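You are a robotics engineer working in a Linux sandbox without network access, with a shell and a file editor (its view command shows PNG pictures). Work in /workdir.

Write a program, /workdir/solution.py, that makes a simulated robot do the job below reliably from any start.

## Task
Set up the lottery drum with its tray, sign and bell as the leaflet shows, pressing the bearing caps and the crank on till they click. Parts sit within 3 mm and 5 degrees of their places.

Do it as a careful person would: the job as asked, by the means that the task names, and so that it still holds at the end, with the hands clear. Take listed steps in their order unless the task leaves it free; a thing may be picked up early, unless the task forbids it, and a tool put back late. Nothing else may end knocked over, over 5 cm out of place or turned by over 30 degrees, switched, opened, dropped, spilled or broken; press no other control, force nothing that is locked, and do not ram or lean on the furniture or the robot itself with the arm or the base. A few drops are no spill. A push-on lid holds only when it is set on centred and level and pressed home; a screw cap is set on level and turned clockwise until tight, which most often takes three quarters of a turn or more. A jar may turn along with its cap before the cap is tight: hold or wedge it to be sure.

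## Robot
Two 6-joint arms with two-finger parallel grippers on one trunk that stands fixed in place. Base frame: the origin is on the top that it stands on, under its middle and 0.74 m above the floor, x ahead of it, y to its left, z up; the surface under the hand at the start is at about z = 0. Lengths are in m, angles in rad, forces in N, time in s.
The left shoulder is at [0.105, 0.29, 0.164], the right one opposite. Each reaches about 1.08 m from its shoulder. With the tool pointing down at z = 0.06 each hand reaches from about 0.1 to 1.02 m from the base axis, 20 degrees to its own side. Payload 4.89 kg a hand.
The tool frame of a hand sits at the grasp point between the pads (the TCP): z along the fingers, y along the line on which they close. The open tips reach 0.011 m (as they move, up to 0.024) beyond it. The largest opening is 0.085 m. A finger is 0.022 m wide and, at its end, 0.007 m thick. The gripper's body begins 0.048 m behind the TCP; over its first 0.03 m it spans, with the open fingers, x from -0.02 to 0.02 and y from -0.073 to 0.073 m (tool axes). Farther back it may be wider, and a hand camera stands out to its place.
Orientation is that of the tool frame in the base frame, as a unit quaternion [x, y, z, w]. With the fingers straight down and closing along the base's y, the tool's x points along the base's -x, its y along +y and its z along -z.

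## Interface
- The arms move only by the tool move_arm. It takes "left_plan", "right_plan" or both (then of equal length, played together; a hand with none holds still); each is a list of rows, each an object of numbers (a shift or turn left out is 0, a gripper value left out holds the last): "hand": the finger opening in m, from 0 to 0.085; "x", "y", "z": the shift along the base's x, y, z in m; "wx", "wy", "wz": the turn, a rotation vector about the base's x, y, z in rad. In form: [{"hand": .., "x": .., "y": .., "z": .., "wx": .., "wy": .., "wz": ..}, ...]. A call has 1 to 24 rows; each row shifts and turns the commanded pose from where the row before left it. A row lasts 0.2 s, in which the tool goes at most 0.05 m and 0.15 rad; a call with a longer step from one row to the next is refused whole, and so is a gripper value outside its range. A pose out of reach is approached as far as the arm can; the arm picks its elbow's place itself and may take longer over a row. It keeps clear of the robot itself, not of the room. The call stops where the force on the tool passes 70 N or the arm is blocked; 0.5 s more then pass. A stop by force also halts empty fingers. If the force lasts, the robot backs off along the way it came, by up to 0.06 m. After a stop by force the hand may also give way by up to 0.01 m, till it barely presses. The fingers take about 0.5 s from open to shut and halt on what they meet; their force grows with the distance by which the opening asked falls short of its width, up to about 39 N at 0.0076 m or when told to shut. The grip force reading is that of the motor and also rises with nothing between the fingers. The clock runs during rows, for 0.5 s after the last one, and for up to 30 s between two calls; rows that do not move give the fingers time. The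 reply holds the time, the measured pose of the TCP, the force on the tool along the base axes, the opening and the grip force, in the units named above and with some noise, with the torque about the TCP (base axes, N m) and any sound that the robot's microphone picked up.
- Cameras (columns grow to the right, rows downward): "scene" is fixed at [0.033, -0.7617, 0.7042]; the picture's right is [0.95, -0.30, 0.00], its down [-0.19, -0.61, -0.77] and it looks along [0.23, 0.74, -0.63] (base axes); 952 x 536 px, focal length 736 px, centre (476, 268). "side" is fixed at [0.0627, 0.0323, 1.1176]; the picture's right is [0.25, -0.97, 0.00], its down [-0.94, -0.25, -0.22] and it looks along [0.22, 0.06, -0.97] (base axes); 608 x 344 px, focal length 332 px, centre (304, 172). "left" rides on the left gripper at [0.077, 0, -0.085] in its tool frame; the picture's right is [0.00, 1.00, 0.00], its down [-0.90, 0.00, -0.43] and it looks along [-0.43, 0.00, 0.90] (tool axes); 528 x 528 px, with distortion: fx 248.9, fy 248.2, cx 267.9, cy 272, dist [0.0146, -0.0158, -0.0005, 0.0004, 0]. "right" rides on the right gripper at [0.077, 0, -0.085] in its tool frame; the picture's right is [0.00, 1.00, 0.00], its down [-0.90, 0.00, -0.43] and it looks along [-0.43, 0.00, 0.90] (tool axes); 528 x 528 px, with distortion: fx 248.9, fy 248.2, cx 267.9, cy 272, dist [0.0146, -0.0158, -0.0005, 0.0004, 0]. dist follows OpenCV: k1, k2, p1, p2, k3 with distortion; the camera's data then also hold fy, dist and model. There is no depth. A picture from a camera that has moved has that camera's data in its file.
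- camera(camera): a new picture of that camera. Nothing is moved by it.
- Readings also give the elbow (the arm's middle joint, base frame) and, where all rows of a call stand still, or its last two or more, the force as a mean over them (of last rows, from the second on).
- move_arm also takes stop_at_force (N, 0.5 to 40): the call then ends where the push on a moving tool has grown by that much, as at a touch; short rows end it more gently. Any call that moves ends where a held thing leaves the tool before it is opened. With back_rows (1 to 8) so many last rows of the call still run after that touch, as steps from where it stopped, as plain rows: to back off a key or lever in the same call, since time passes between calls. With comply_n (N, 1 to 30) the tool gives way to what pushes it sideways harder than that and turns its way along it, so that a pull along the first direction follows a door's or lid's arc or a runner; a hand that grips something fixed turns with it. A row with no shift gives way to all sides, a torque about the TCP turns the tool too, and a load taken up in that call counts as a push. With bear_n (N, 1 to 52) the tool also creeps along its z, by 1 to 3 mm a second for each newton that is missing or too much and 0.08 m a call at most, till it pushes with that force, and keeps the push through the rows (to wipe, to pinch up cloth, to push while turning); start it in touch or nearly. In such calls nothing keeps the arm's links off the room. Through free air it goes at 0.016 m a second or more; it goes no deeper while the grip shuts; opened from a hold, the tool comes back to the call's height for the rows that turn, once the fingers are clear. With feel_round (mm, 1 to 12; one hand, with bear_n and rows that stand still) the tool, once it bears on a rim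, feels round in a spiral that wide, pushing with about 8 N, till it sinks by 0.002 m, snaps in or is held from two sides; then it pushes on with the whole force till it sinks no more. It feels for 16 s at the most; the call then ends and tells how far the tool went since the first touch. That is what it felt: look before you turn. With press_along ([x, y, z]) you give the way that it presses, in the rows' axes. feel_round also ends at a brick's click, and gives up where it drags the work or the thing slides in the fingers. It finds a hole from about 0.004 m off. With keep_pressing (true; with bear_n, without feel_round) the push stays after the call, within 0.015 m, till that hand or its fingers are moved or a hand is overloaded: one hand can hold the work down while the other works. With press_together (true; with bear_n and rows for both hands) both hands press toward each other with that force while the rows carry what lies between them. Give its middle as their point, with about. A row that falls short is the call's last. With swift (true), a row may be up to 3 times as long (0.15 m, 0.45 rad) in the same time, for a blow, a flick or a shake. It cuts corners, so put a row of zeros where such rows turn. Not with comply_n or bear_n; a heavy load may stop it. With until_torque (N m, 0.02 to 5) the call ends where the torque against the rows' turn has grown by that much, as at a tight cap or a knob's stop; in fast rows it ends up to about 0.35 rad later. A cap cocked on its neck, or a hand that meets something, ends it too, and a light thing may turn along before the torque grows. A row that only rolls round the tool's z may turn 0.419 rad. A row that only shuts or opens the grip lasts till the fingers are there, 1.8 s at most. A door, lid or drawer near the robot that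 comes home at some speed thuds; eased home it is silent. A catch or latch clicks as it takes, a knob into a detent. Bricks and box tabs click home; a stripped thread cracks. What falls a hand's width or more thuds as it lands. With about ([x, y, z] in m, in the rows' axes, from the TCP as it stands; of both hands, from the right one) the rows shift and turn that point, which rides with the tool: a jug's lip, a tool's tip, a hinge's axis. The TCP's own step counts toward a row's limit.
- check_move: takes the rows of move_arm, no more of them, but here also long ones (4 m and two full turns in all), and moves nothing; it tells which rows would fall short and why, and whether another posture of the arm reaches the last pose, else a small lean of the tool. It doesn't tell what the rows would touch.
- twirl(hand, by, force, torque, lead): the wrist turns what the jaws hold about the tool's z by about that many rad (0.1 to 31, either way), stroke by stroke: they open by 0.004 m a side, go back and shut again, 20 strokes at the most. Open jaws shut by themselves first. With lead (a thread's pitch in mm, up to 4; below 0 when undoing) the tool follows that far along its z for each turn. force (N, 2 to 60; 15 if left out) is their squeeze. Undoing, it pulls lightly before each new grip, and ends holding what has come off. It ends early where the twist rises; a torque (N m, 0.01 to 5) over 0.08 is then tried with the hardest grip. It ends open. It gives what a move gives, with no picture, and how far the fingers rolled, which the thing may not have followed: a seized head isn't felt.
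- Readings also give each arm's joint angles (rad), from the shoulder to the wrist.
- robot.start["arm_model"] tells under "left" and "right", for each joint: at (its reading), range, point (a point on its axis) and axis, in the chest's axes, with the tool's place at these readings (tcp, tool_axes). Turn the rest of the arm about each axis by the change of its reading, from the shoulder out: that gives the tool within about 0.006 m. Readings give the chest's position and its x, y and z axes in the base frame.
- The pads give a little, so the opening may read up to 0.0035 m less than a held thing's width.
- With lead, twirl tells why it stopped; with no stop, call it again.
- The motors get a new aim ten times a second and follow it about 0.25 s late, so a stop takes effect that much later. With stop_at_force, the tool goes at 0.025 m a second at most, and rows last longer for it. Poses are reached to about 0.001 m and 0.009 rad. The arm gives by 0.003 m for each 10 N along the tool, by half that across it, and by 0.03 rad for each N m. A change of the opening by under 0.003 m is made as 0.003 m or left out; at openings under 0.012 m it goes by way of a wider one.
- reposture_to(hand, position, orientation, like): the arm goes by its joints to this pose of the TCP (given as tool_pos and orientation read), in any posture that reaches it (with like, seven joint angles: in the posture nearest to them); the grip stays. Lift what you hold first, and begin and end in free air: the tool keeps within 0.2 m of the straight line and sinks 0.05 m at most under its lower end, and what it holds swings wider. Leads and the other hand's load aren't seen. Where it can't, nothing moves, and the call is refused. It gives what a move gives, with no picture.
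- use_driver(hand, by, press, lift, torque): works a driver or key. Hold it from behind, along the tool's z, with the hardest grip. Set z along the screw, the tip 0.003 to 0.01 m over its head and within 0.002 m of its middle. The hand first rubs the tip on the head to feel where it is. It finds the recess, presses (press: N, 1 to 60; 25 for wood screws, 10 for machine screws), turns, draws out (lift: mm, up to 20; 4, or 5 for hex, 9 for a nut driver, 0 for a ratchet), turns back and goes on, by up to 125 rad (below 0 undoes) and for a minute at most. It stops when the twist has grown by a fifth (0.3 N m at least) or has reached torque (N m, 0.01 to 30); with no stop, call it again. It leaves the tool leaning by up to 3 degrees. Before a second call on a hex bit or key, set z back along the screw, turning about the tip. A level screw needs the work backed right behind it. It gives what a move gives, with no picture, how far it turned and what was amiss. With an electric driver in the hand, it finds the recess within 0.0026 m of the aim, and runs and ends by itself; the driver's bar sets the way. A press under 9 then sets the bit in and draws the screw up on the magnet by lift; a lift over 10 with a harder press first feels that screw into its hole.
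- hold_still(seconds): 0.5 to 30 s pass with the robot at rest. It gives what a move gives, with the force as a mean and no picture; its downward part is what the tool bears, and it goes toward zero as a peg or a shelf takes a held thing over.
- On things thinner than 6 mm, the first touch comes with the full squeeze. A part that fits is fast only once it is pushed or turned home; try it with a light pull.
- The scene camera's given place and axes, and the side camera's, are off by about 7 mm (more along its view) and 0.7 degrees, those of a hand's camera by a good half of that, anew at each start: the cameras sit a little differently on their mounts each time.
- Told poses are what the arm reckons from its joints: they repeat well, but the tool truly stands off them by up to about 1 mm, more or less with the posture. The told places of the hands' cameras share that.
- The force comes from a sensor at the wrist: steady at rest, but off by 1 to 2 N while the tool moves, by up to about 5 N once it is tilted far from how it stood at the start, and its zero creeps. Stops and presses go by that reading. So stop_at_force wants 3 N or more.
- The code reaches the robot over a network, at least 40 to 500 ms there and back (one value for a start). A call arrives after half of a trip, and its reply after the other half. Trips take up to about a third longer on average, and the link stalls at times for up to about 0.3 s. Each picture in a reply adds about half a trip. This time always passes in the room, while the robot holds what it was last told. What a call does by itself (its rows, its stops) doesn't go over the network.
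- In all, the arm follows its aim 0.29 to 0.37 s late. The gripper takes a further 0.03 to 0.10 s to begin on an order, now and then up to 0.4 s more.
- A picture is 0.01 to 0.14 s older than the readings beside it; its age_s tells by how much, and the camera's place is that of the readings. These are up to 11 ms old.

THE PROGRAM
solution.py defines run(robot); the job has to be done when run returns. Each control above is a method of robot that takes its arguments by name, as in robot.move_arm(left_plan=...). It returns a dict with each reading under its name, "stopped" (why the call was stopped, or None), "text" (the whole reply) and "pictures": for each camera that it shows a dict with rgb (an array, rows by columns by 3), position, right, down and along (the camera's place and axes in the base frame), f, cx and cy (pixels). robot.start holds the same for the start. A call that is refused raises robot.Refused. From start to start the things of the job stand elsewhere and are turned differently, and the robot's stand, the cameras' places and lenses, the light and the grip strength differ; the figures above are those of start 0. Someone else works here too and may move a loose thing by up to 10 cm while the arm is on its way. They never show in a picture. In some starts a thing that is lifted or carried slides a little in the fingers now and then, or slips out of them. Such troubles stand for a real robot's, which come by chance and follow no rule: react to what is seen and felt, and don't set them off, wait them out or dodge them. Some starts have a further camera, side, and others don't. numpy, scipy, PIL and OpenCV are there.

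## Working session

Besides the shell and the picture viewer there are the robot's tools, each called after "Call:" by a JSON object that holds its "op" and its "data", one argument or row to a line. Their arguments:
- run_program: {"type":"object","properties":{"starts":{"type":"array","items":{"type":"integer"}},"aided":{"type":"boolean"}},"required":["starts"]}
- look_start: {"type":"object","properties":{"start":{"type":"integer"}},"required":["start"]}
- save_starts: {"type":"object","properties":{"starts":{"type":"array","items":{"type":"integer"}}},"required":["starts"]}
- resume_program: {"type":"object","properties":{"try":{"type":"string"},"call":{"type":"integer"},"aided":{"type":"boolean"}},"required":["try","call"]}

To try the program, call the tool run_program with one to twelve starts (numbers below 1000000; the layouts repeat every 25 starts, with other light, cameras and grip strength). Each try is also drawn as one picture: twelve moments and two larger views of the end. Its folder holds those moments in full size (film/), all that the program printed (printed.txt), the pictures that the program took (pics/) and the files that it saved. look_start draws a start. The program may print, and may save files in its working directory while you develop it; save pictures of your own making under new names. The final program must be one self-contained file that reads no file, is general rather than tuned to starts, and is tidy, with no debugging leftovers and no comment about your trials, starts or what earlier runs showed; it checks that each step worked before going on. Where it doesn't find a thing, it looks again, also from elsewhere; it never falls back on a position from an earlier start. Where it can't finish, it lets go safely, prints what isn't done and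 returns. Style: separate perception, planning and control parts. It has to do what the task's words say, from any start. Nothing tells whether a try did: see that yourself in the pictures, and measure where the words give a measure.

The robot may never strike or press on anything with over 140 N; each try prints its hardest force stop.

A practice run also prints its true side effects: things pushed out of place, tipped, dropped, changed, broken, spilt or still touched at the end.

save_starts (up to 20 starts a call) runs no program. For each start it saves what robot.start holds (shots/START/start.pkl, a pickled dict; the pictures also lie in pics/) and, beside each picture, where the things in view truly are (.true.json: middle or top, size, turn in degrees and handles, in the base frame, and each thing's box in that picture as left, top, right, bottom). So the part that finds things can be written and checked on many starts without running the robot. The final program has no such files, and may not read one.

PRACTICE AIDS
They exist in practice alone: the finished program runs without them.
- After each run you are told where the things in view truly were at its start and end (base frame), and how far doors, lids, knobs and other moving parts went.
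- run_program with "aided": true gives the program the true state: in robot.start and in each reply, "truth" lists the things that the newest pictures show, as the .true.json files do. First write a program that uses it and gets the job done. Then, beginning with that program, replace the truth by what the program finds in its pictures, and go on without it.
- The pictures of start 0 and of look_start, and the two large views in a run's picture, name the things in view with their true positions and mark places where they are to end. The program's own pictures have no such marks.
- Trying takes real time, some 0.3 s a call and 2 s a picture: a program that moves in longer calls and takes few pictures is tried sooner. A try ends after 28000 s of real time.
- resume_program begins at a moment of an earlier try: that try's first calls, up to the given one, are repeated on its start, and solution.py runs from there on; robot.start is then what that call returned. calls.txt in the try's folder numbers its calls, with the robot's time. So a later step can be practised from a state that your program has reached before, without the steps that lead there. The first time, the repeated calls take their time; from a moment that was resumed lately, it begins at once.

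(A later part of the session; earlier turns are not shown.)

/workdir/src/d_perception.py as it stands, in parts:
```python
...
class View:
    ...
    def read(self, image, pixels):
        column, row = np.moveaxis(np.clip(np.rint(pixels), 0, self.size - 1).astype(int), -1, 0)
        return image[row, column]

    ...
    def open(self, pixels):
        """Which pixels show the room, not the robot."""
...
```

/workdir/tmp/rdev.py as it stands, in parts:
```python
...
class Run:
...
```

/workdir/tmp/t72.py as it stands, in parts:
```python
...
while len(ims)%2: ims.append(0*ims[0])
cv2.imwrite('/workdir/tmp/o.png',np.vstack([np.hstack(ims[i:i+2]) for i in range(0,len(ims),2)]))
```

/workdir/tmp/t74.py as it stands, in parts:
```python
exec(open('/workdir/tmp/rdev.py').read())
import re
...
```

Call:
{"op": "run_program", "data": {
  "starts": [100,101,102,103,104,105,106,107,108,109,110,111],
  "aided": true
}}

```text
start 100: the program ran to its end; ended at 1119 s after 622 calls; force stops 0; side effects: none; picture: runs/022_start100/film.png
truly, at the start (base frame, m): lottery drum base middle [0.409, 0.011, 0.016], turned -82.0 degrees; drum post middle [0.43, 0.295, 0.074], turned 29.0 degrees; drum post middle [0.456, 0.247, 0.074], turned 29.0 degrees; lottery drum middle [0.452, -0.213, 0.069], turned 92.0 degrees; ball tray middle [0.188, -0.053, 0.01], turned 2.0 degrees; hand bell middle [0.348, -0.351, 0.048], turned -112.0 degrees; prize sign middle [0.403, 0.343, 0.06], turned 29.0 degrees; bearing cap middle [0.179, 0.058, 0.011], turned -93.0 degrees; bearing cap middle [0.268, 0.34, 0.011], turned -128.0 degrees; drum crank middle [0.312, -0.241, 0.011], turned -150.0 degrees; lottery drum leaflet middle [0.641, 0.052, 0.133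], turned -84.0 degrees; post rack middle [0.43, 0.295, 0.012], turned -61.0 degrees
truly, at the end (base frame, m): lottery drum base middle [0.409, 0.011, 0.016], turned -82.0 degrees; drum post middle [0.449, -0.023, 0.072], turned 8.0 degrees; drum post middle [0.438, 0.055, 0.072], turned 8.0 degrees; lottery drum middle [0.444, 0.008, 0.117], turned 8.0 degrees; ball tray middle [0.336, 0.001, 0.027], turned -82.0 degrees; hand bell middle [0.331, 0.085, 0.07], turned -90.0 degrees; prize sign middle [0.436, 0.104, 0.058], turned -82.0 degrees; bearing cap middle [0.438, 0.055, 0.139], turned -172.0 degrees; bearing cap middle [0.449, -0.023, 0.139], turned -171.0 degrees; drum crank middle [0.453, -0.062, 0.094], turned -173.0 degrees
622 1119s The lottery drum is set up.
622 1119s END 622 calls 1119s cpu 88 pics 106

start 101: the program ran to its end; ended at 1526 s after 760 calls; force stops 0; side effects: none; picture: runs/022_start101/film.png
truly, at the start (base frame, m): lottery drum base middle [0.339, -0.017, 0.016], turned 87.0 degrees; drum post middle [0.207, 0.212, 0.074], turned 9.0 degrees; drum post middle [0.216, 0.157, 0.074], turned 9.0 degrees; lottery drum middle [0.42, -0.246, 0.069], turned 89.0 degrees; ball tray middle [0.131, -0.025, 0.01], turned -73.0 degrees; hand bell middle [0.482, -0.374, 0.048], turned -161.0 degrees; prize sign middle [0.198, 0.266, 0.06], turned 9.0 degrees; bearing cap middle [0.126, 0.185, 0.011], turned 83.0 degrees; bearing cap middle [0.465, 0.347, 0.011], turned -43.0 degrees; drum crank middle [0.28, -0.254, 0.011], turned -163.0 degrees; lottery drum leaflet middle [0.59, 0.031, 0.133], turned -79.0 degrees; post rack middle [0.207, 0.212, 0.012], turned -81.0 degrees
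truly, at the end (base frame, m): lottery drum base middle [0.339, -0.017, 0.016], turned 87.0 degrees; drum post middle [0.305, 0.024, 0.072], turned -3.0 degrees; drum post middle [0.302, -0.054, 0.072], turned -3.0 degrees; lottery drum middle [0.304, -0.005, 0.117], turned -9.0 degrees; ball tray middle [0.412, -0.02, 0.027], turned -93.0 degrees; hand bell middle [0.482, -0.374, 0.048], turned -161.0 degrees; prize sign middle [0.048, 0.279, 0.003], turned 145.0 degrees; bearing cap middle [0.305, 0.024, 0.139], turned -3.0 degrees; bearing cap middle [0.302, -0.054, 0.139], turned -3.0 degrees; drum crank middle [0.305, 0.066, 0.094], turned 178.0 degrees
494 837s sign: the hand lost its hold.
495 838s The sign slipped out of the right hand.
529 900s sign: the fingers did not shut on it.
580 1017s sign: the fingers did not shut on it.
601 1095s sign: there is no free way for the right hand.
602 1095s sign: there is no free way for the right hand.
651 1247s sign: the fingers did not shut on it.
722 1436s sign: the fingers did not shut on it.
758 1520s sign: the fingers did not shut on it.
758 1520s Stopped: gave up on the sign.
760 1526s Not done: sign, bell.
760 1526s END 760 calls 1526s cpu 296 pics 137

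start 102: the program ran to its end; ended at 1094 s after 611 calls; force stops 0; side effects: none; picture: runs/022_start102/film.png
truly, at the start (base frame, m): lottery drum base middle [0.305, 0.073, 0.016], turned -91.0 degrees; drum post middle [0.402, 0.34, 0.074], turned 2.0 degrees; drum post middle [0.404, 0.285, 0.074], turned 2.0 degrees; lottery drum middle [0.458, -0.193, 0.069], turned 109.0 degrees; ball tray middle [0.066, 0.222, 0.01], turned -83.0 degrees; hand bell middle [0.112, -0.193, 0.048], turned 151.0 degrees; prize sign middle [0.4, 0.395, 0.06], turned 2.0 degrees; bearing cap middle [0.194, 0.342, 0.011], turned -29.0 degrees; bearing cap middle [0.299, 0.456, 0.011], turned -152.0 degrees; drum crank middle [0.224, -0.183, 0.011], turned 161.0 degrees; lottery drum leaflet middle [0.623, 0.064, 0.133], turned -80.0 degrees; post rack middle [0.402, 0.34, 0.012], turned -88.0 degrees
truly, at the end (base frame, m): lottery drum base middle [0.305, 0.073, 0.016], turned -91.0 degrees; drum post middle [0.34, 0.034, 0.072], turned -1.0 degrees; drum post middle [0.341, 0.112, 0.072], turned -1.0 degrees; lottery drum middle [0.341, 0.063, 0.117], turned 179.0 degrees; ball tray middle [0.231, 0.074, 0.027], turned 89.0 degrees; hand bell middle [0.238, 0.159, 0.07], turned 158.0 degrees; prize sign middle [0.346, 0.16, 0.058], turned -91.0 degrees; bearing cap middle [0.34, 0.034, 0.139], turned -1.0 degrees; bearing cap middle [0.341, 0.112, 0.139], turned -1.0 degrees; drum crank middle [0.34, -0.008, 0.094], turned 2.0 degrees
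117 218s tray: the hand lost its hold.
118 219s The tray slipped out of the right hand.
611 1094s The lottery drum is set up.
611 1094s END 611 calls 1094s cpu 122 pics 100

start 103: the program ran to its end; ended at 1070 s after 535 calls; force stops 0; side effects: none; picture: runs/022_start103/film.png
truly, at the start (base frame, m): lottery drum base middle [0.241, -0.046, 0.016], turned 176.0 degrees; drum post middle [0.262, 0.197, 0.074], turned 24.0 degrees; drum post middle [0.285, 0.147, 0.074], turned 24.0 degrees; lottery drum middle [0.36, -0.255, 0.069], turned 96.0 degrees; ball tray middle [0.233, 0.409, 0.01], turned 75.0 degrees; hand bell middle [0.192, -0.357, 0.048], turned 100.0 degrees; prize sign middle [0.24, 0.248, 0.06], turned 24.0 degrees; bearing cap middle [0.139, 0.244, 0.011], turned 124.0 degrees; bearing cap middle [0.099, 0.135, 0.011], turned 29.0 degrees; drum crank middle [0.191, -0.238, 0.011], turned -178.0 degrees; lottery drum leaflet middle [0.563, 0.047, 0.133], turned -83.0 degrees; post rack middle [0.262, 0.197, 0.012], turned -66.0 degrees
truly, at the end (base frame, m): lottery drum base middle [0.241, -0.046, 0.016], turned 176.0 degrees; drum post middle [0.199, -0.078, 0.072], turned 86.0 degrees; drum post middle [0.278, -0.084, 0.072], turned 86.0 degrees; lottery drum middle [0.23, -0.081, 0.117], turned 78.0 degrees; ball tray middle [0.247, 0.028, 0.027], turned -5.0 degrees; hand bell middle [0.331, 0.015, 0.07], turned 142.0 degrees; prize sign middle [0.326, -0.09, 0.058], turned -4.0 degrees; bearing cap middle [0.199, -0.078, 0.139], turned 86.0 degrees; bearing cap middle [0.279, -0.084, 0.139], turned -95.0 degrees; drum crank middle [0.159, -0.076, 0.094], turned -92.0 degrees
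535 1070s The lottery drum is set up.
535 1070s END 535 calls 1070s cpu 104 pics 98

start 104: the program ran to its end; ended at 1067 s after 616 calls; force stops 0; side effects: none; picture: runs/022_start104/film.png
truly, at the start (base frame, m): lottery drum base middle [0.374, -0.001, 0.016], turned -77.0 degrees; drum post middle [0.276, 0.271, 0.074], turned 41.0 degrees; drum post middle [0.312, 0.229, 0.074], turned 41.0 degrees; lottery drum middle [0.435, -0.234, 0.069], turned 106.0 degrees; ball tray middle [0.094, 0.039, 0.01], turned 93.0 degrees; hand bell middle [0.236, -0.356, 0.048], turned -141.0 degrees; prize sign middle [0.24, 0.313, 0.06], turned 41.0 degrees; bearing cap middle [0.063, 0.156, 0.011], turned 77.0 degrees; bearing cap middle [0.228, -0.052, 0.011], turned -16.0 degrees; drum crank middle [0.198, -0.197, 0.011], turned 175.0 degrees; lottery drum leaflet middle [0.611, 0.039, 0.133], turned -83.0 degrees; post rack middle [0.276, 0.271, 0.012], turned -49.0 degrees
truly, at the end (base frame, m): lottery drum base middle [0.374, -0.001, 0.016], turned -77.0 degrees; drum post middle [0.417, -0.031, 0.072], turned 13.0 degrees; drum post middle [0.399, 0.045, 0.072], turned 13.0 degrees; lottery drum middle [0.41, -0.003, 0.117], turned 14.0 degrees; ball tray middle [0.302, -0.018, 0.027], turned 104.0 degrees; hand bell middle [0.288, 0.069, 0.07], turned -120.0 degrees; prize sign middle [0.393, 0.094, 0.058], turned 103.0 degrees; bearing cap middle [0.399, 0.045, 0.139], turned -167.0 degrees; bearing cap middle [0.417, -0.031, 0.139], turned 14.0 degrees; drum crank middle [0.424, -0.072, 0.094], turned -167.0 degrees
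330 585s crank: the hand lost its hold.
331 586s The crank slipped out of the left hand.
616 1067s The lottery drum is set up.
616 1067s END 616 calls 1067s cpu 122 pics 111

start 105: the program ran to its end; ended at 1196 s after 718 calls; force stops 0; side effects: none; picture: runs/022_start105/film.png
truly, at the start (base frame, m): lottery drum base middle [0.402, 0.223, 0.016], turned -97.0 degrees; drum post middle [0.51, 0.447, 0.074], turned -4.0 degrees; drum post middle [0.506, 0.392, 0.074], turned -4.0 degrees; lottery drum middle [0.383, -0.019, 0.069], turned 67.0 degrees; ball tray middle [0.502, 0.624, 0.01], turned 14.0 degrees; hand bell middle [0.123, 0.05, 0.048], turned 38.0 degrees; prize sign middle [0.514, 0.501, 0.06], turned -4.0 degrees; bearing cap middle [0.383, 0.49, 0.011], turned -111.0 degrees; bearing cap middle [0.268, 0.39, 0.011], turned -68.0 degrees; drum crank middle [0.185, 0.172, 0.011], turned -161.0 degrees; post rack middle [0.51, 0.447, 0.012], turned -94.0 degrees; lottery drum leaflet middle [0.637, 0.197, 0.133], turned -98.0 degrees
truly, at the end (base frame, m): lottery drum base middle [0.403, 0.223, 0.016], turned -97.0 degrees; drum post middle [0.433, 0.181, 0.072], turned -7.0 degrees; drum post middle [0.442, 0.258, 0.072], turned -7.0 degrees; lottery drum middle [0.436, 0.211, 0.117], turned -6.0 degrees; ball tray middle [0.329, 0.232, 0.027], turned 84.0 degrees; hand bell middle [0.345, 0.315, 0.07], turned 83.0 degrees; prize sign middle [0.45, 0.306, 0.058], turned 83.0 degrees; bearing cap middle [0.442, 0.258, 0.139], turned -6.0 degrees; bearing cap middle [0.433, 0.181, 0.139], turned 173.0 degrees; drum crank middle [0.428, 0.14, 0.094], turned 171.0 degrees
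112 200s tray: the hand lost its hold.
113 202s The tray slipped out of the left hand.
718 1196s The lottery drum is set up.
718 1196s END 718 calls 1196s cpu 107 pics 117

start 106: the program ran to its end; ended at 1023 s after 567 calls; force stops 0; side effects: none; picture: runs/022_start106/film.png
truly, at the start (base frame, m): lottery drum base middle [0.252, -0.02, 0.016], turned -168.0 degrees; drum post middle [0.422, 0.237, 0.074], turned 0.0 degrees; drum post middle [0.423, 0.182, 0.074], turned 0.0 degrees; lottery drum middle [0.43, -0.29, 0.069], turned 69.0 degrees; ball tray middle [0.239, 0.207, 0.01], turned -46.0 degrees; hand bell middle [0.215, -0.327, 0.048], turned -111.0 degrees; prize sign middle [0.422, 0.292, 0.06], turned 0.0 degrees; bearing cap middle [0.554, 0.305, 0.011], turned 91.0 degrees; bearing cap middle [0.327, 0.205, 0.011], turned -97.0 degrees; drum crank middle [0.219, -0.233, 0.011], turned -158.0 degrees; lottery drum leaflet middle [0.595, 0.001, 0.133], turned -91.0 degrees; post rack middle [0.422, 0.237, 0.012], turned -90.0 degrees
truly, at the end (base frame, m): lottery drum base middle [0.252, -0.02, 0.016], turned -168.0 degrees; drum post middle [0.22, -0.062, 0.072], turned -78.0 degrees; drum post middle [0.297, -0.046, 0.072], turned -78.0 degrees; lottery drum middle [0.251, -0.056, 0.117], turned 98.0 degrees; ball tray middle [0.236, 0.053, 0.027], turned 12.0 degrees; hand bell middle [0.321, 0.063, 0.07], turned -132.0 degrees; prize sign middle [0.346, -0.041, 0.058], turned -168.0 degrees; bearing cap middle [0.22, -0.062, 0.139], turned 102.0 degrees; bearing cap middle [0.298, -0.046, 0.139], turned -78.0 degrees; drum crank middle [0.182, -0.075, 0.094], turned -78.0 degrees
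100 202s tray: the tray had been moved.
567 1023s The lottery drum is set up.
567 1023s END 567 calls 1023s cpu 93 pics 107

start 107: the program ran to its end; ended at 922 s after 533 calls; force stops 0; side effects: none; picture: runs/022_start107/film.png
truly, at the start (base frame, m): lottery drum base middle [0.282, 0.027, 0.016], turned -82.0 degrees; drum post middle [0.355, 0.308, 0.074], turned 16.0 degrees; drum post middle [0.37, 0.255, 0.074], turned 16.0 degrees; lottery drum middle [0.372, -0.179, 0.069], turned 107.0 degrees; ball tray middle [0.172, 0.24, 0.01], turned -153.0 degrees; hand bell middle [0.155, -0.244, 0.048], turned 30.0 degrees; prize sign middle [0.34, 0.361, 0.06], turned 16.0 degrees; bearing cap middle [0.09, 0.023, 0.011], turned -108.0 degrees; bearing cap middle [0.316, 0.484, 0.011], turned 102.0 degrees; drum crank middle [0.239, -0.15, 0.011], turned -171.0 degrees; post rack middle [0.355, 0.308, 0.012], turned -74.0 degrees; stand shelf middle [0.432, -0.472, 0.021], turned -82.0 degrees; lottery drum leaflet middle [0.557, 0.104, 0.133], turned -81.0 degrees; stand shelf middle [0.348, -0.485, 0.021], turned -82.0 degrees
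truly, at the end (base frame, m): lottery drum base middle [0.282, 0.027, 0.016], turned -82.0 degrees; drum post middle [0.322, -0.007, 0.072], turned 8.0 degrees; drum post middle [0.311, 0.071, 0.072], turned 8.0 degrees; lottery drum middle [0.317, 0.023, 0.117], turned 8.0 degrees; ball tray middle [0.209, 0.017, 0.027], turned -82.0 degrees; hand bell middle [0.203, 0.102, 0.07], turned 59.0 degrees; prize sign middle [0.309, 0.12, 0.058], turned -82.0 degrees; bearing cap middle [0.322, -0.007, 0.139], turned -172.0 degrees; bearing cap middle [0.311, 0.071, 0.139], turned -172.0 degrees; drum crank middle [0.326, -0.048, 0.094], turned -173.0 degrees
533 922s The lottery drum is set up.
533 922s END 533 calls 922s cpu 86 pics 88

start 108: the program ran to its end; ended at 897 s after 501 calls; force stops 0; side effects: none; picture: runs/022_start108/film.png
truly, at the start (base frame, m): lottery drum base middle [0.284, 0.067, 0.016], turned -159.0 degrees; drum post middle [0.401, 0.327, 0.074], turned 15.0 degrees; drum post middle [0.415, 0.273, 0.074], turned 15.0 degrees; lottery drum middle [0.45, -0.141, 0.069], turned 102.0 degrees; ball tray middle [0.211, 0.327, 0.01], turned -80.0 degrees; hand bell middle [0.299, -0.226, 0.048], turned 45.0 degrees; prize sign middle [0.387, 0.38, 0.06], turned 15.0 degrees; bearing cap middle [0.385, 0.537, 0.011], turned 29.0 degrees; bearing cap middle [0.196, 0.248, 0.011], turned -128.0 degrees; drum crank middle [0.318, -0.131, 0.011], turned -169.0 degrees; lottery drum leaflet middle [0.611, 0.101, 0.133], turned -82.0 degrees; post rack middle [0.401, 0.327, 0.012], turned -75.0 degrees
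truly, at the end (base frame, m): lottery drum base middle [0.284, 0.067, 0.016], turned -159.0 degrees; drum post middle [0.26, 0.02, 0.072], turned -69.0 degrees; drum post middle [0.333, 0.048, 0.072], turned -69.0 degrees; lottery drum middle [0.288, 0.03, 0.117], turned 111.0 degrees; ball tray middle [0.257, 0.135, 0.027], turned -159.0 degrees; hand bell middle [0.339, 0.159, 0.07], turned 86.0 degrees; prize sign middle [0.38, 0.061, 0.058], turned -158.0 degrees; bearing cap middle [0.333, 0.048, 0.139], turned 111.0 degrees; bearing cap middle [0.26, 0.02, 0.139], turned 112.0 degrees; drum crank middle [0.222, 0.002, 0.094], turned -69.0 degrees
501 897s The lottery drum is set up.
501 897s END 501 calls 897s cpu 80 pics 92

start 109: the program ran to its end; ended at 1819 s after 876 calls; force stops 0; side effects: none; picture: runs/022_start109/film.png
truly, at the start (base frame, m): lottery drum base middle [0.203, -0.063, 0.016], turned 73.0 degrees; drum post middle [0.471, 0.065, 0.074], turned -13.0 degrees; drum post middle [0.459, 0.012, 0.074], turned -13.0 degrees; lottery drum middle [0.391, -0.348, 0.069], turned 56.0 degrees; ball tray middle [0.304, 0.354, 0.01], turned 175.0 degrees; hand bell middle [0.155, -0.349, 0.048], turned -175.0 degrees; prize sign middle [0.483, 0.119, 0.06], turned -13.0 degrees; bearing cap middle [0.274, 0.124, 0.011], turned 138.0 degrees; bearing cap middle [0.245, 0.254, 0.011], turned -97.0 degrees; drum crank middle [0.212, -0.274, 0.011], turned -172.0 degrees; lottery drum leaflet middle [0.619, -0.105, 0.133], turned -96.0 degrees; post rack middle [0.471, 0.065, 0.012], turned -103.0 degrees; stand shelf middle [0.364, -0.613, 0.021], turned -96.0 degrees
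truly, at the end (base frame, m): lottery drum base middle [0.203, -0.063, 0.016], turned 73.0 degrees; drum post middle [0.181, -0.015, 0.072], turned -17.0 degrees; drum post middle [0.158, -0.089, 0.072], turned -17.0 degrees; lottery drum middle [0.171, -0.043, 0.117], turned -17.0 degrees; ball tray middle [0.273, -0.084, 0.027], turned -107.0 degrees; hand bell middle [0.244, -0.163, 0.07], turned -161.0 degrees; prize sign middle [0.136, -0.134, 0.058], turned 73.0 degrees; bearing cap middle [0.158, -0.089, 0.139], turned -17.0 degrees; bearing cap middle [0.181, -0.015, 0.139], turned -17.0 degrees; drum crank middle [0.191, 0.025, 0.094], turned 163.0 degrees
236 480s cap 1: the hand lost its hold.
237 481s The cap 1 slipped out of the left hand.
324 676s cap 1: it is not between the fingers.
362 767s cap 1: the hand lost its hold.
363 768s The cap 1 slipped out of the right hand.
876 1819s The lottery drum is set up.
876 1819s END 876 calls 1819s cpu 244 pics 151

start 110: the program ran to its end; ended at 3603 s after 1268 calls; force stops 1, the hardest at 70 N; side effects: none; picture: runs/022_start110/film.png
truly, at the start (base frame, m): lottery drum base middle [0.3, -0.004, 0.016], turned -13.0 degrees; drum post middle [0.361, 0.297, 0.074], turned 3.0 degrees; drum post middle [0.365, 0.242, 0.074], turned 3.0 degrees; lottery drum middle [0.411, -0.271, 0.069], turned 110.0 degrees; ball tray middle [0.15, 0.181, 0.01], turned -93.0 degrees; hand bell middle [0.103, -0.228, 0.048], turned 62.0 degrees; prize sign middle [0.358, 0.352, 0.06], turned 3.0 degrees; bearing cap middle [0.058, 0.12, 0.011], turned -55.0 degrees; bearing cap middle [0.25, 0.346, 0.011], turned 162.0 degrees; drum crank middle [0.212, -0.24, 0.011], turned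 163.0 degrees; lottery drum leaflet middle [0.578, -0.029, 0.133], turned -83.0 degrees; stand shelf middle [0.454, -0.527, 0.021], turned -82.0 degrees; post rack middle [0.361, 0.297, 0.012], turned -87.0 degrees; stand shelf middle [0.37, -0.539, 0.021], turned -82.0 degrees; shelf rest middle [0.37, -0.539, 0.007], turned -82.0 degrees; stand shelf middle [0.286, -0.55, 0.021], turned -82.0 degrees
truly, at the end (base frame, m): lottery drum base middle [0.3, -0.004, 0.016], turned -13.0 degrees; drum post middle [0.346, 0.022, 0.072], turned 76.0 degrees; drum post middle [0.27, 0.039, 0.072], turned 77.0 degrees; lottery drum middle [0.316, 0.029, 0.117], turned -103.0 degrees; ball tray middle [0.283, -0.076, 0.027], turned -13.0 degrees; hand bell middle [0.103, -0.228, 0.048], turned 62.0 degrees; prize sign middle [0.358, 0.352, 0.06], turned 3.0 degrees; bearing cap middle [0.27, 0.039, 0.139], turned 76.0 degrees; bearing cap middle [0.346, 0.022, 0.139], turned 76.0 degrees; drum crank middle [0.325, -0.2, 0.011], turned 161.0 degrees; lottery drum leaflet middle [0.578, -0.029, 0.133], turned -83.0 degrees; stand shelf middle [0.37, -0.539, 0.021], turned -82.0 degrees; shelf rest middle [0.37, -0.539, 0.007], turned -82.0 degrees; stand shelf middle [0.286, -0.55, 0.021], turned -82.0 degrees; stand shelf middle [0.454, -0.527, 0.021], turned -82.0 degrees
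459 1044s crank: no hand can take it to its place.
599 1475s crank: no hand can take it to its place.
737 1914s crank: no hand can take it to its place.
876 2344s crank: no hand can take it to its place.
1015 2788s crank: no hand can take it to its place.
1152 3220s crank: no hand can take it to its place.
1268 3603s Traceback (most recent call last):
  File "solution.py", line 2670, in run
    try: _run(Spy(robot))
         ~~~~^^^^^^^^^^^^
  File "solution.py", line 2535, in run
    job.assemble()
    ~~~~~~~~~~~~^^
  File "solution.py", line 2515, in assemble
    self.persist(name, functools.partial(self.do_step, name))
    ~~~~~~~~~~~~^^^^^^^^^^^^^^^^^^^^^^^^^^^^^^^^^^^^^^^^^^^^^
  File "solution.py", line 2657, in persist
    save('before '+title); return _persist(s,title,action)
                                  ~~~~~~~~^^^^^^^^^^^^^^^^
  File "solution.py", line 2493, in persist
    return action()
  File "solution.py", line 2506, in do_step
    self.fit_crank()
    ~~~~~~~~~~~~~~^^
  File "solution.py", line 2460, in fit_crank
    carry = self.lay_ready("crank", targets(rolls), backed)
  File "solution.py", line 2410, in lay_ready
    self.fitter.drag(name, drag)
    ~~~~~~~~~~~~~~~~^^^^^^^^^^^^
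  File "solution.py", line 2582, in g
    try: r=f(s,*a,**k)
           ~^^^^^^^^^^
  File "solution.py", line 2207, in drag
    self._approach(hand, shift(z=0.03) @ drag.tool, 0.0)
    ~~~~~~~~~~~~~~^^^^^^^^^^^^^^^^^^^^^^^^^^^^^^^^^^^^^^
  File "solution.py", line 2128, in _approach
    views = [self.pilot.view(hand)]
             ~~~~~~~~~~~~~~~^^^^^^
  File "solution.py", line 2606, in view
    v=_view(s,hand,picture); v.n=G.n
  File "solution.py", line 1751, in view
    return View(picture or self.arms.picture(hand), self.arms.pose(hand), self.mounts[hand], bodies, balls)
                           ~~~~~~~~~~~~~~~~~^^^^^^
  File "solution.py", line 1599, in picture
    return self.robot.camera(camera=hand)["pictures"][hand]
           ~~~~~~~~~~~~~~~~~^^^^^^^^^^^^^
  File "solution.py", line 2559, in g
    if G.clock>G.limit: raise RuntimeError('time limit')
                        ^^^^^^^^^^^^^^^^^^^^^^^^^^^^^^^^
RuntimeError: time limit

1268 3603s END 1268 calls 3603s cpu 15362 pics 285

start 111: the program ran to its end; ended at 782 s after 478 calls; force stops 0; side effects: none; picture: runs/022_start111/film.png
truly, at the start (base frame, m): lottery drum base middle [0.33, 0.019, 0.016], turned -179.0 degrees; drum post middle [0.439, 0.311, 0.074], turned 10.0 degrees; drum post middle [0.448, 0.256, 0.074], turned 10.0 degrees; lottery drum middle [0.381, -0.221, 0.069], turned 91.0 degrees; ball tray middle [0.282, 0.227, 0.01], turned 33.0 degrees; hand bell middle [0.211, -0.309, 0.048], turned -23.0 degrees; prize sign middle [0.429, 0.365, 0.06], turned 10.0 degrees; bearing cap middle [0.149, 0.109, 0.011], turned 34.0 degrees; bearing cap middle [0.446, 0.187, 0.011], turned 69.0 degrees; drum crank middle [0.167, -0.146, 0.011], turned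 -166.0 degrees; lottery drum leaflet middle [0.619, 0.001, 0.133], turned -92.0 degrees; post rack middle [0.439, 0.311, 0.012], turned -80.0 degrees
truly, at the end (base frame, m): lottery drum base middle [0.33, 0.019, 0.016], turned -179.0 degrees; drum post middle [0.292, -0.016, 0.072], turned 91.0 degrees; drum post middle [0.37, -0.015, 0.072], turned 90.0 degrees; lottery drum middle [0.321, -0.015, 0.117], turned -89.0 degrees; ball tray middle [0.33, 0.093, 0.027], turned 0.0 degrees; hand bell middle [0.415, 0.088, 0.07], turned -3.0 degrees; prize sign middle [0.418, -0.018, 0.058], turned -179.0 degrees; bearing cap middle [0.37, -0.015, 0.139], turned 90.0 degrees; bearing cap middle [0.291, -0.016, 0.139], turned -90.0 degrees; drum crank middle [0.25, -0.016, 0.094], turned 87.0 degrees
478 782s The lottery drum is set up.
478 782s END 478 calls 782s cpu 84 pics 84
```

```bash
cd /workdir; ls runs/022_start110 | head -30; grep -v "plan_carry None" runs/022_start110/trace.txt | sed -n '/before crank/,$p' | head -90 | cut -c1-220
```

```text
0067.pkl
0100.pkl
0130.pkl
0181.pkl
0210.pkl
0269.pkl
0303.pkl
calls.txt
film
film.png
pics
printed.txt
solution.py
trace.txt
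views.pkl
 303  590s == checkpoint before crank cpu 69 pics 51
 303  590s turn_drum -1.571 0.349 0.122
 306  592s     looked at [0.32 0.03 0.12] from [0.24 0.03 0.35]
 309  595s     looked at [0.32 0.03 0.12] from [0.36 0.1  0.37]
 309  595s     measured base [-0.5  0.3 -0.   0.   0.   0.1] [0.79 0.54]
 309  595s     truth base [ 0.8 -0.7 16. ] yaw 0.6 tilt 0 [0.0, 0.031]
 309  595s     roll score 0.71 0.5s
 309  595s    drum roll -8.7
 309  595s    truth drum [  9.6  35.3 117. ] yaw -89.4 tilt 90 [0.038, 0.196]
 309  595s    truth crank [ -29.2 -250.8   11. ] yaw 176.6 tilt 90 [0.0, 0.022]
 309  595s    stroke ('right', -81) 0.2s
 325  624s     looked at [0.31 0.03 0.12] from [0.32 0.1  0.35]
 328  629s     looked at [0.31 0.03 0.12] from [ 0.25 -0.01  0.35]
 328  629s     measured base [ 0.5 -0.2 -0.   0.  -0.  -0.1] [0.78 0.54]
 328  629s     truth base [ 0.3 -0.6 16. ] yaw 0.7 tilt 0 [0.0, 0.031]
 328  629s     roll score 0.72 0.4s
 328  629s    drum roll -89.7
 328  629s    truth drum [  8.1  35.3 117. ] yaw -89.3 tilt 90 [0.048, 0.186]
 328  629s    truth crank [ -29.3 -250.7   11. ] yaw 176.7 tilt 90 [0.0, 0.022]
 328  629s   plan_relay None 184.1s
 328  629s   plan_drag ('left', array([0.02, 0.03, 0.  ])) 1.3s
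 330  663s drag crank
 340  701s    > {'stop_at_force': 4} stopped: stopped in row 22 (left hand): force [-0.6  0.1  0.2]
 342  705s find crank
 347  710s    looked at [ 0.23 -0.2   0.02] from [ 0.23 -0.21  0.36]
 347  710s    search crank 1 0.87[ 0.24 -0.22  0.01] -107deg 0.46[ 0.3  -0.11  0.03] 167deg 0.36[ 0.26 -0.11  0.03] -3deg 0.35[ 0.25 -0.23  0.01] 138deg
 347  710s  _closer crank [ 0.24 -0.22  0.01] -107deg
 351  716s     looked at [ 0.21 -0.24  0.01] from [ 0.18 -0.3   0.25]
 355  722s     looked at [ 0.21 -0.24  0.01] from [ 0.26 -0.16  0.27]
 361  734s     looked at [ 0.21 -0.24  0.01] from [ 0.06 -0.24  0.22]
 361  734s     search crank 3 0.81[ 0.24 -0.22  0.01] -107deg 0.32[ 0.25 -0.23  0.01] -127deg 0.28[ 0.22 -0.19  0.01] -75deg 0.31[ 0.24 -0.24  0.01] 137deg
 361  734s     way up -0.00 -> -0.00
 361  734s    closer 0.81 [ 0.24 -0.22  0.01] -107deg
 361  734s   plan_relay None 182.4s
 361  734s   plan_drag ('left', array([0.02, 0.03, 0.  ])) 1.5s
 361  734s drag crank
 368  784s    > {'stop_at_force': 4} stopped: stopped in row 23 (left hand): force [-0.8  0.2  0.4]
 370  788s find crank
 373  790s    looked at [ 0.23 -0.2   0.02] from [ 0.23 -0.13  0.36]
 373  790s    search crank 1 0.83[ 0.26 -0.19  0.01] -108deg 0.39[ 0.25 -0.12  0.03] 120deg 0.37[ 0.29 -0.11  0.03] 165deg 0.40[ 0.28 -0.12  0.03] 61deg
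 373  790s  _closer crank [ 0.26 -0.19  0.01] -108deg
 377  796s     looked at [ 0.23 -0.21  0.01] from [ 0.23 -0.21  0.25]
 381  802s     looked at [ 0.23 -0.21  0.01] from [ 0.23 -0.06  0.22]
 385  809s     looked at [ 0.23 -0.21  0.01] from [ 0.36 -0.13  0.22]
 385  809s     search crank 3 0.74[ 0.26 -0.19  0.01] -108deg 0.40[ 0.25 -0.18  0.01] -94deg 0.31[ 0.26 -0.21  0.01] 134deg 0.22[ 0.22 -0.15  0.01] -147deg
 385  809s     way up -0.00 -> -0.00
 385  809s    closer 0.74 [ 0.26 -0.19  0.01] -108deg
 385  809s   plan_relay None 185.8s
 385  809s   plan_drag ('left', array([0.03, 0.01, 0.  ])) 1.4s
 385  809s drag crank
 392  856s    > {'stop_at_force': 4} stopped: stopped in row 23 (left hand): force [-0.6  0.5 -0.1]
 394  860s find crank
 397  862s    looked at [ 0.26 -0.2   0.02] from [ 0.25 -0.12  0.36]
 397  862s    search crank 1 0.83[ 0.28 -0.17  0.01] -108deg 0.38[ 0.27 -0.12  0.03] 140deg 0.30[ 0.29 -0.14  0.03] 166deg 0.36[ 0.29 -0.19  0.01] 132deg
 397  862s  _closer crank [ 0.28 -0.17  0.01] -108deg
 401  869s     looked at [ 0.25 -0.19  0.01] from [ 0.25 -0.19  0.25]
 405  874s     looked at [ 0.25 -0.19  0.01] from [ 0.17 -0.07  0.22]
 411  886s     looked at [ 0.25 -0.19  0.01] from [ 0.1  -0.2   0.22]
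 411  886s     search crank 3 0.74[ 0.28 -0.17  0.01] -108deg 0.38[ 0.27 -0.16  0.01] -90deg 0.24[ 0.26 -0.14  0.01] -69deg 0.28[ 0.28 -0.2   0.01] 135deg
 411  886s     way up 0.00 -> 0.00
 411  886s    closer 0.74 [ 0.28 -0.17  0.01] -108deg
 411  886s   plan_relay None 186.5s
 411  886s   plan_drag ('left', array([0.03, 0.  , 0.  ])) 1.5s
 411  886s drag crank
 418  936s    > {'stop_at_force': 4} stopped: stopped in row 23 (left hand): force [-0.8  1.2 -0.2]
 420  940s find crank
 423  942s    looked at [ 0.28 -0.19  0.02] from [ 0.29 -0.2   0.36]
 423  942s    search crank 1 0.88[ 0.3  -0.17  0.01] -108deg 0.50[ 0.3  -0.11  0.03] 166deg 0.42[ 0.31 -0.19  0.01] -124deg 0.32[ 0.28 -0.15  0.01] -77deg
 423  942s  _closer crank [ 0.3  -0.17  0.01] -108deg
 427  949s     looked at [ 0.27 -0.19  0.01] from [ 0.27 -0.27  0.25]
 431  958s     looked at [ 0.27 -0.19  0.01] from [ 0.23 -0.14  0.25]
 435  965s     looked at [ 0.27 -0.19  0.01] from [ 0.12 -0.2   0.22]
 435  965s     search crank 3 0.82[ 0.3  -0.18  0.01] -108deg 0.27[ 0.28 -0.15  0.01] -74deg 0.27[ 0.3  -0.2   0.01] 137deg 0.27[ 0.24 -0.14  0.01] -131deg
 435  965s     way up -0.00 -> -0.00
 435  965s    closer 0.82 [ 0.3  -0.18  0.01] -108deg
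 435  965s   plan_relay None 192.1s
 435  965s   plan_drag ('left', array([0.03, 0.  , 0.  ])) 1.5s
 435  965s drag crank
 442 1015s    > {'stop_at_force': 4} stopped: stopped in row 23 (left hand): force [0.  0.8 0. ]
 444 1019s find crank
 447 1021s    looked at [ 0.3  -0.2   0.02] from [ 0.3  -0.2   0.36]
 447 1021s    search crank 1 0.88[ 0.32 -0.18  0.01] -109deg 0.43[ 0.3  -0.11  0.03] 164deg 0.32[ 0.3  -0.15  0.01] -74deg 0.34[ 0.33 -0.2   0.01] 134deg
 447 1021s  _closer crank [ 0.32 -0.18  0.01] -109deg
 451 1028s     looked at [ 0.29 -0.2   0.01] from [ 0.29 -0.27  0.25]
 455 1037s     looked at [ 0.29 -0.2   0.01] from [ 0.25 -0.14  0.25]
 459 1044s     looked at [ 0.29 -0.2   0.01] from [ 0.14 -0.2   0.22]
 459 1044s     search crank 3 0.82[ 0.32 -0.18  0.01] -109deg 0.37[ 0.33 -0.18  0.01] -125deg 0.41[ 0.24 -0.14  0.01] -112deg 0.29[ 0.33 -0.2   0.01] 137deg
 459 1044s     way up -0.00 -> -0.00
 459 1044s    closer 0.82 [ 0.32 -0.18  0.01] -109deg
 459 1044s PRINT crank: no hand can take it to its place.
```

```bash
cd /workdir && grep -v "plan_carry None" runs/022_start101/trace.txt | sed -n '/before sign/,$p' | head -70 | cut -c1-220; grep -n "70 N\|passe" runs/022_start110/trace.txt | cut -c1-400
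```

```text
 476  805s == checkpoint before sign cpu 79 pics 84
 478  810s pick sign right w6/26 slant 0 cost 0.48
 484  822s    measured sign [-1.2  0.1 -0.  -0.  -0.   0.4] [0.96 1.  ]
 490  830s    between fingers 0.86
 492  834s seat right [ 0.3  -0.1   0.02] 87deg
 494  837s     > {} stopped: stopped in row 9 (right hand): the held thing left the tool; the commanded pose is now the measured one | heard: thud [-0.6 -0.5 -0.8]
 494  837s   ! go_over: the hand lost its hold
 494  837s  ! seat: the hand lost its hold
 494  837s PRINT sign: the hand lost its hold.
 495  838s PRINT The sign slipped out of the right hand.
 495  838s find sign
 500  842s    looked at [0.2  0.26 0.02] from [0.2  0.26 0.36]
 500  842s    search sign 1 0.41[0.23 0.24 0.04] 100deg 0.40[0.21 0.26 0.04] -171deg 0.34[0.21 0.26 0.04] 9deg 0.33[ 0.23 -0.    0.03] 10deg
 500  842s  _closer sign [0.23 0.24 0.04] 100deg
 504  849s     looked at [0.22 0.24 0.07] from [0.22 0.24 0.25]
 508  854s     looked at [0.22 0.24 0.07] from [0.09 0.24 0.22]
 512  861s     looked at [0.22 0.24 0.07] from [0.16 0.13 0.22]
 512  861s     search sign 3 0.68[0.16 0.34 0.  ] -41deg 0.57[0.11 0.28 0.  ] 140deg 0.26[0.13 0.31 0.01] 116deg 0.22[0.16 0.31 0.01] 44deg
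 512  861s     way up 0.00 -> 0.00
 512  861s    closer 0.68 [0.16 0.34 0.  ] -41deg
 512  861s   plan_relay right w50/70 slant 75 cost 5.91 1.9s
 514  875s pick sign right w50/70 slant 75 cost 5.91
 520  887s    measured sign [-0.2 -0.  -0.5 -0.  -0.1 -0. ] [0.71 1.  ]
 526  895s    between fingers 0.74
 529  900s  ! pick: the fingers did not shut on it
 529  900s PRINT sign: the fingers did not shut on it.
 529  900s find sign
 532  908s     ! go_over: there is no free way for the right hand
 532  908s     ! go_over: there is no free way for the right hand
 532  908s     ! go_over: there is no free way for the right hand
 532  908s     ! go_over: there is no free way for the right hand
 532  908s    ! go_to_best: no hand can get there
 532  908s   ! look_at: no hand can get there
 532  908s     ! go_over: there is no free way for the right hand
 532  908s     ! go_over: there is no free way for the right hand
 532  908s     ! go_over: there is no free way for the right hand
 532  908s     ! go_over: there is no free way for the right hand
 532  908s    ! go_to_best: no hand can get there
 532  908s   ! look_at: no hand can get there
 535  917s    looked at [0.1  0.37 0.02] from [0.2  0.2  0.33]
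 535  917s    search sign 1 0.43[0.22 0.21 0.03] -170deg 0.44[0.21 0.28 0.05] -109deg 0.35[0.14 0.26 0.05] -108deg 0.25[0.17 0.27 0.04] 71deg
 535  917s  _closer sign [0.22 0.21 0.03] -170deg
 539  924s     looked at [0.22 0.25 0.03] from [0.25 0.18 0.25]
 543  932s     looked at [0.22 0.25 0.03] from [0.14 0.25 0.25]
 549  941s     looked at [0.22 0.25 0.03] from [0.14 0.12 0.22]
 549  941s     search sign 3 0.28[0.23 0.18 0.03] -170deg 0.27[0.22 0.25 0.03] 10deg 0.29[0.18 0.25 0.04] 20deg 0.17[0.17 0.23 0.03] 99deg
 549  941s    closer 0.29 [0.21 0.25 0.  ] 61deg
 549  941s  _closer sign [0.21 0.28 0.05] -109deg
 555  960s     looked at [0.17 0.27 0.05] from [0.17 0.2  0.25]
 559  968s     looked at [0.17 0.27 0.05] from [0.11 0.31 0.25]
 563  975s     looked at [0.17 0.27 0.05] from [0.25 0.33 0.24]
 563  975s     search sign 3 0.26[0.19 0.18 0.03] -171deg 0.27[0.17 0.21 0.04] 99deg 0.20[0.18 0.25 0.03] 12deg 0.25[0.16 0.27 0.04] 76deg
 563  975s     way up -0.02 -> -0.02
 563  975s    closer 0.62 [0.16 0.33 0.  ] 138deg
 563  975s   plan_relay right w50/70 slant 75 cost 6.39 1.8s
 565  991s pick sign right w50/70 slant 75 cost 6.39
 571 1003s    measured sign [ 0.5  0.  -1.5  0.  -0.2 -0. ] [0.67 1.  ]
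 577 1011s    between fingers 0.77
 580 1017s  ! pick: the fingers did not shut on it
 580 1017s PRINT sign: the fingers did not shut on it.
 580 1017s find sign
 582 1023s     ! go_over: there is no free way for the right hand
 582 1023s     ! go_over: there is no free way for the right hand
 582 1023s     ! go_over: there is no free way for the right hand
 582 1023s     ! go_over: there is no free way for the right hand
 582 1023s    ! go_to_best: no hand can get there
 582 1023s   ! look_at: no hand can get there
 582 1023s     ! go_over: there is no free way for the right hand
 582 1023s     ! go_over: there is no free way for the right hand
 582 1023s     ! go_over: there is no free way for the right hand
640: 556 1359s    > {'stop_at_force': 15} stopped: stopped in row 7 (left hand): the force on the tool passed its limit at 70 N (the readings are from after the stop); the commanded pose is now the measured one | stops so far: 1, the hardest at 70 N [-0.3  0.9 -1.5]
691: 582 1447s    > {'stop_at_force': 4} stopped: stopped in row 23 (left hand): force | stops so far: 1, the hardest at 70 N [-0.5  1.1 -0.4]
753: 622 1558s    > {'stop_at_force': 4} stopped: stopped in row 23 (left hand): force | stops so far: 1, the hardest at 70 N [ 0.3  1.  -0.3]
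804: 647 1640s    > {'stop_at_force': 4} stopped: stopped in row 22 (left hand): force | stops so far: 1, the hardest at 70 N [-0.2  0.6 -0.3]
855: 672 1724s    > {'stop_at_force': 4} stopped: stopped in row 23 (left hand): force | stops so far: 1, the hardest at 70 N [-0.3  0.9 -0.1]
906: 696 1803s    > {'stop_at_force': 4} stopped: stopped in row 23 (left hand): force | stops so far: 1, the hardest at 70 N [-0.6  1.1  0. ]
957: 720 1883s    > {'stop_at_force': 4} stopped: stopped in row 23 (left hand): force | stops so far: 1, the hardest at 70 N [ 0.3  0.6 -0.1]
1019: 760 1995s    > {'stop_at_force': 4} stopped: stopped in row 23 (left hand): force | stops so far: 1, the hardest at 70 N [ 0.4  1.3 -0.3]
1070: 784 2070s    > {'stop_at_force': 4} stopped: stopped in row 22 (left hand): force | stops so far: 1, the hardest at 70 N [-0.4  0.8 -0.3]
1121: 809 2147s    > {'stop_at_force': 4} stopped: stopped in row 23 (left hand): force | stops so far: 1, the hardest at 70 N [-0.6  1.1 -0.6]
1172: 834 2231s    > {'stop_at_force': 4} stopped: stopped in row 23 (left hand): force | stops so far: 1, the hardest at 70 N [-0.7  1.7 -0.2]
1223: 859 2314s    > {'stop_at_force': 4} stopped: stopped in row 23 (left hand): force | stops so far: 1, the hardest at 70 N [-0.5  0.8 -0.1]
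1285: 899 2425s    > {'stop_at_force': 4} stopped: stopped in row 23 (left hand): force | stops so far: 1, the hardest at 70 N [-0.6  0.7  0.2]
1336: 924 2509s    > {'stop_at_force': 4} stopped: stopped in row 23 (left hand): force | stops so far: 1, the hardest at 70 N [-0.5  0.5 -0.1]
1387: 948 2590s    > {'stop_at_force': 4} stopped: stopped in row 23 (left hand): force | stops so far: 1, the hardest at 70 N [-0.5  0.1  0.1]
1438: 973 2674s    > {'stop_at_force': 4} stopped: stopped in row 23 (left hand): force | stops so far: 1, the hardest at 70 N [-0.2  0.  -0.3]
1489: 998 2758s    > {'stop_at_force': 4} stopped: stopped in row 22 (left hand): force | stops so far: 1, the hardest at 70 N [-0.9 -0.1  0.1]
1551:1038 2870s    > {'stop_at_force': 4} stopped: stopped in row 23 (left hand): force | stops so far: 1, the hardest at 70 N [-0.1  0.8  0. ]
1602:1062 2949s    > {'stop_at_force': 4} stopped: stopped in row 23 (left hand): force | stops so far: 1, the hardest at 70 N [-0.3  0.2 -0.5]
1653:1086 3029s    > {'stop_at_force': 4} stopped: stopped in row 23 (left hand): force | stops so far: 1, the hardest at 70 N [-0.4  0.4 -0.1]
1704:1110 3108s    > {'stop_at_force': 4} stopped: stopped in row 23 (left hand): force | stops so far: 1, the hardest at 70 N [0.  0.3 0.4]
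1755:1135 3191s    > {'stop_at_force': 4} stopped: stopped in row 22 (left hand): force | stops so far: 1, the hardest at 70 N [-0.1  0.6  0.1]
1817:1175 3303s    > {'stop_at_force': 4} stopped: stopped in row 23 (left hand): force | stops so far: 1, the hardest at 70 N [0.2 1.4 0.3]
1868:1199 3379s    > {'stop_at_force': 4} stopped: stopped in row 22 (left hand): force | stops so far: 1, the hardest at 70 N [1.1 1.6 0. ]
1919:1224 3457s    > {'stop_at_force': 4} stopped: stopped in row 23 (left hand): force | stops so far: 1, the hardest at 70 N [0.3 1.2 0.2]
1970:1249 3542s    > {'stop_at_force': 4} stopped: stopped in row 23 (left hand): force | stops so far: 1, the hardest at 70 N [ 0.4  1.3 -0.3]
```

```bash
cd /workdir && sed -n 625,650p runs/022_start110/trace.txt | grep -v "plan_carry None" | cut -c1-200; sed -n '553,558p' runs/022_start110/calls.txt | cut -c1-300; sed -n '520,530p' runs/022_start101/calls.txt | cut -c1-300; cat > tmp/t76.py <<'E'
exec(open('/workdir/tmp/rdev.py').read())
import sys
np.set_printoptions(precision=3,suppress=True,linewidth=200)
tiles=[]
for a in sys.argv[1:]:
    r,st,*ns=map(int,a.split(':')); R=Run(r,st)
    for n in ns:
        k=min(R.L,key=lambda k:abs(k[0]-n)); im=cv2.imread(R.files[k][:-5]+'.png'); im=cv2.resize(im,(440,440),interpolation=cv2.INTER_AREA)
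        cv2.putText(im,'%d %d %s'%(st,*k),(5,20),0,0.6,(0,0,255),2); tiles.append(im)
tiles+= [tiles[0]*0]*(-len(tiles)%4)
cv2.imwrite('/workdir/tmp/o.png',np.vstack([np.hstack(tiles[i:i+4]) for i in range(0,len(tiles),4)]))
E
python tmp/t76.py 22:101:520:526:559:577 22:110:550:554:562:570
```

```text
 548 1310s   plan_relay None 478.8s
 548 1310s   plan_drag ('left', array([0.03, 0.  , 0.  ])) 1.7s
 548 1310s drag crank
 555 1357s    > {'stop_at_force': 4} stopped: stopped in row 22 (left hand): force [-0.3  0.7 -0.5]
 556 1359s    > {'stop_at_force': 15} stopped: stopped in row 7 (left hand): the force on the tool passed its limit at 70 N (the readings are from after the stop); the commanded pose is now the measur
 557 1361s find crank
 560 1364s    looked at [ 0.35 -0.2   0.02] from [ 0.36 -0.21  0.36]
 560 1364s    search crank 1 0.81[ 0.36 -0.18  0.01] -108deg 0.53[ 0.3  -0.11  0.03] 166deg 0.44[ 0.28 -0.12  0.03] 61deg 0.32[ 0.34 -0.16  0.01] -77deg
 560 1364s  _closer crank [ 0.36 -0.18  0.01] -108deg
 564 1370s     looked at [ 0.33 -0.2   0.01] from [ 0.3  -0.27  0.25]
 570 1388s     looked at [ 0.33 -0.2   0.01] from [ 0.33 -0.13  0.25]
 574 1395s     looked at [ 0.33 -0.2   0.01] from [ 0.2  -0.13  0.22]
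 574 1395s     search crank 3 0.80[ 0.36 -0.19  0.01] -108deg 0.31[ 0.34 -0.16  0.01] -79deg 0.30[ 0.37 -0.2   0.01] 136deg 0.23[ 0.31 -0.15  0.01] -133deg
 574 1395s     way up -0.00 -> -0.00
 574 1395s    closer 0.80 [ 0.36 -0.19  0.01] -108deg
553 1351.8 s move_arm
554 1352.0 s camera
555 1357.2 s move_arm
556 1359.4 s move_arm
557 1361.2 s move_arm
558 1361.5 s check_move
520 887.1 s camera
521 888.9 s move_arm
522 891.5 s move_arm
523 892.7 s move_arm
524 893.9 s move_arm
525 895.0 s move_arm
526 895.1 s camera
527 896.8 s move_arm
528 898.4 s move_arm
529 900.4 s move_arm
530 900.8 s check_move
```

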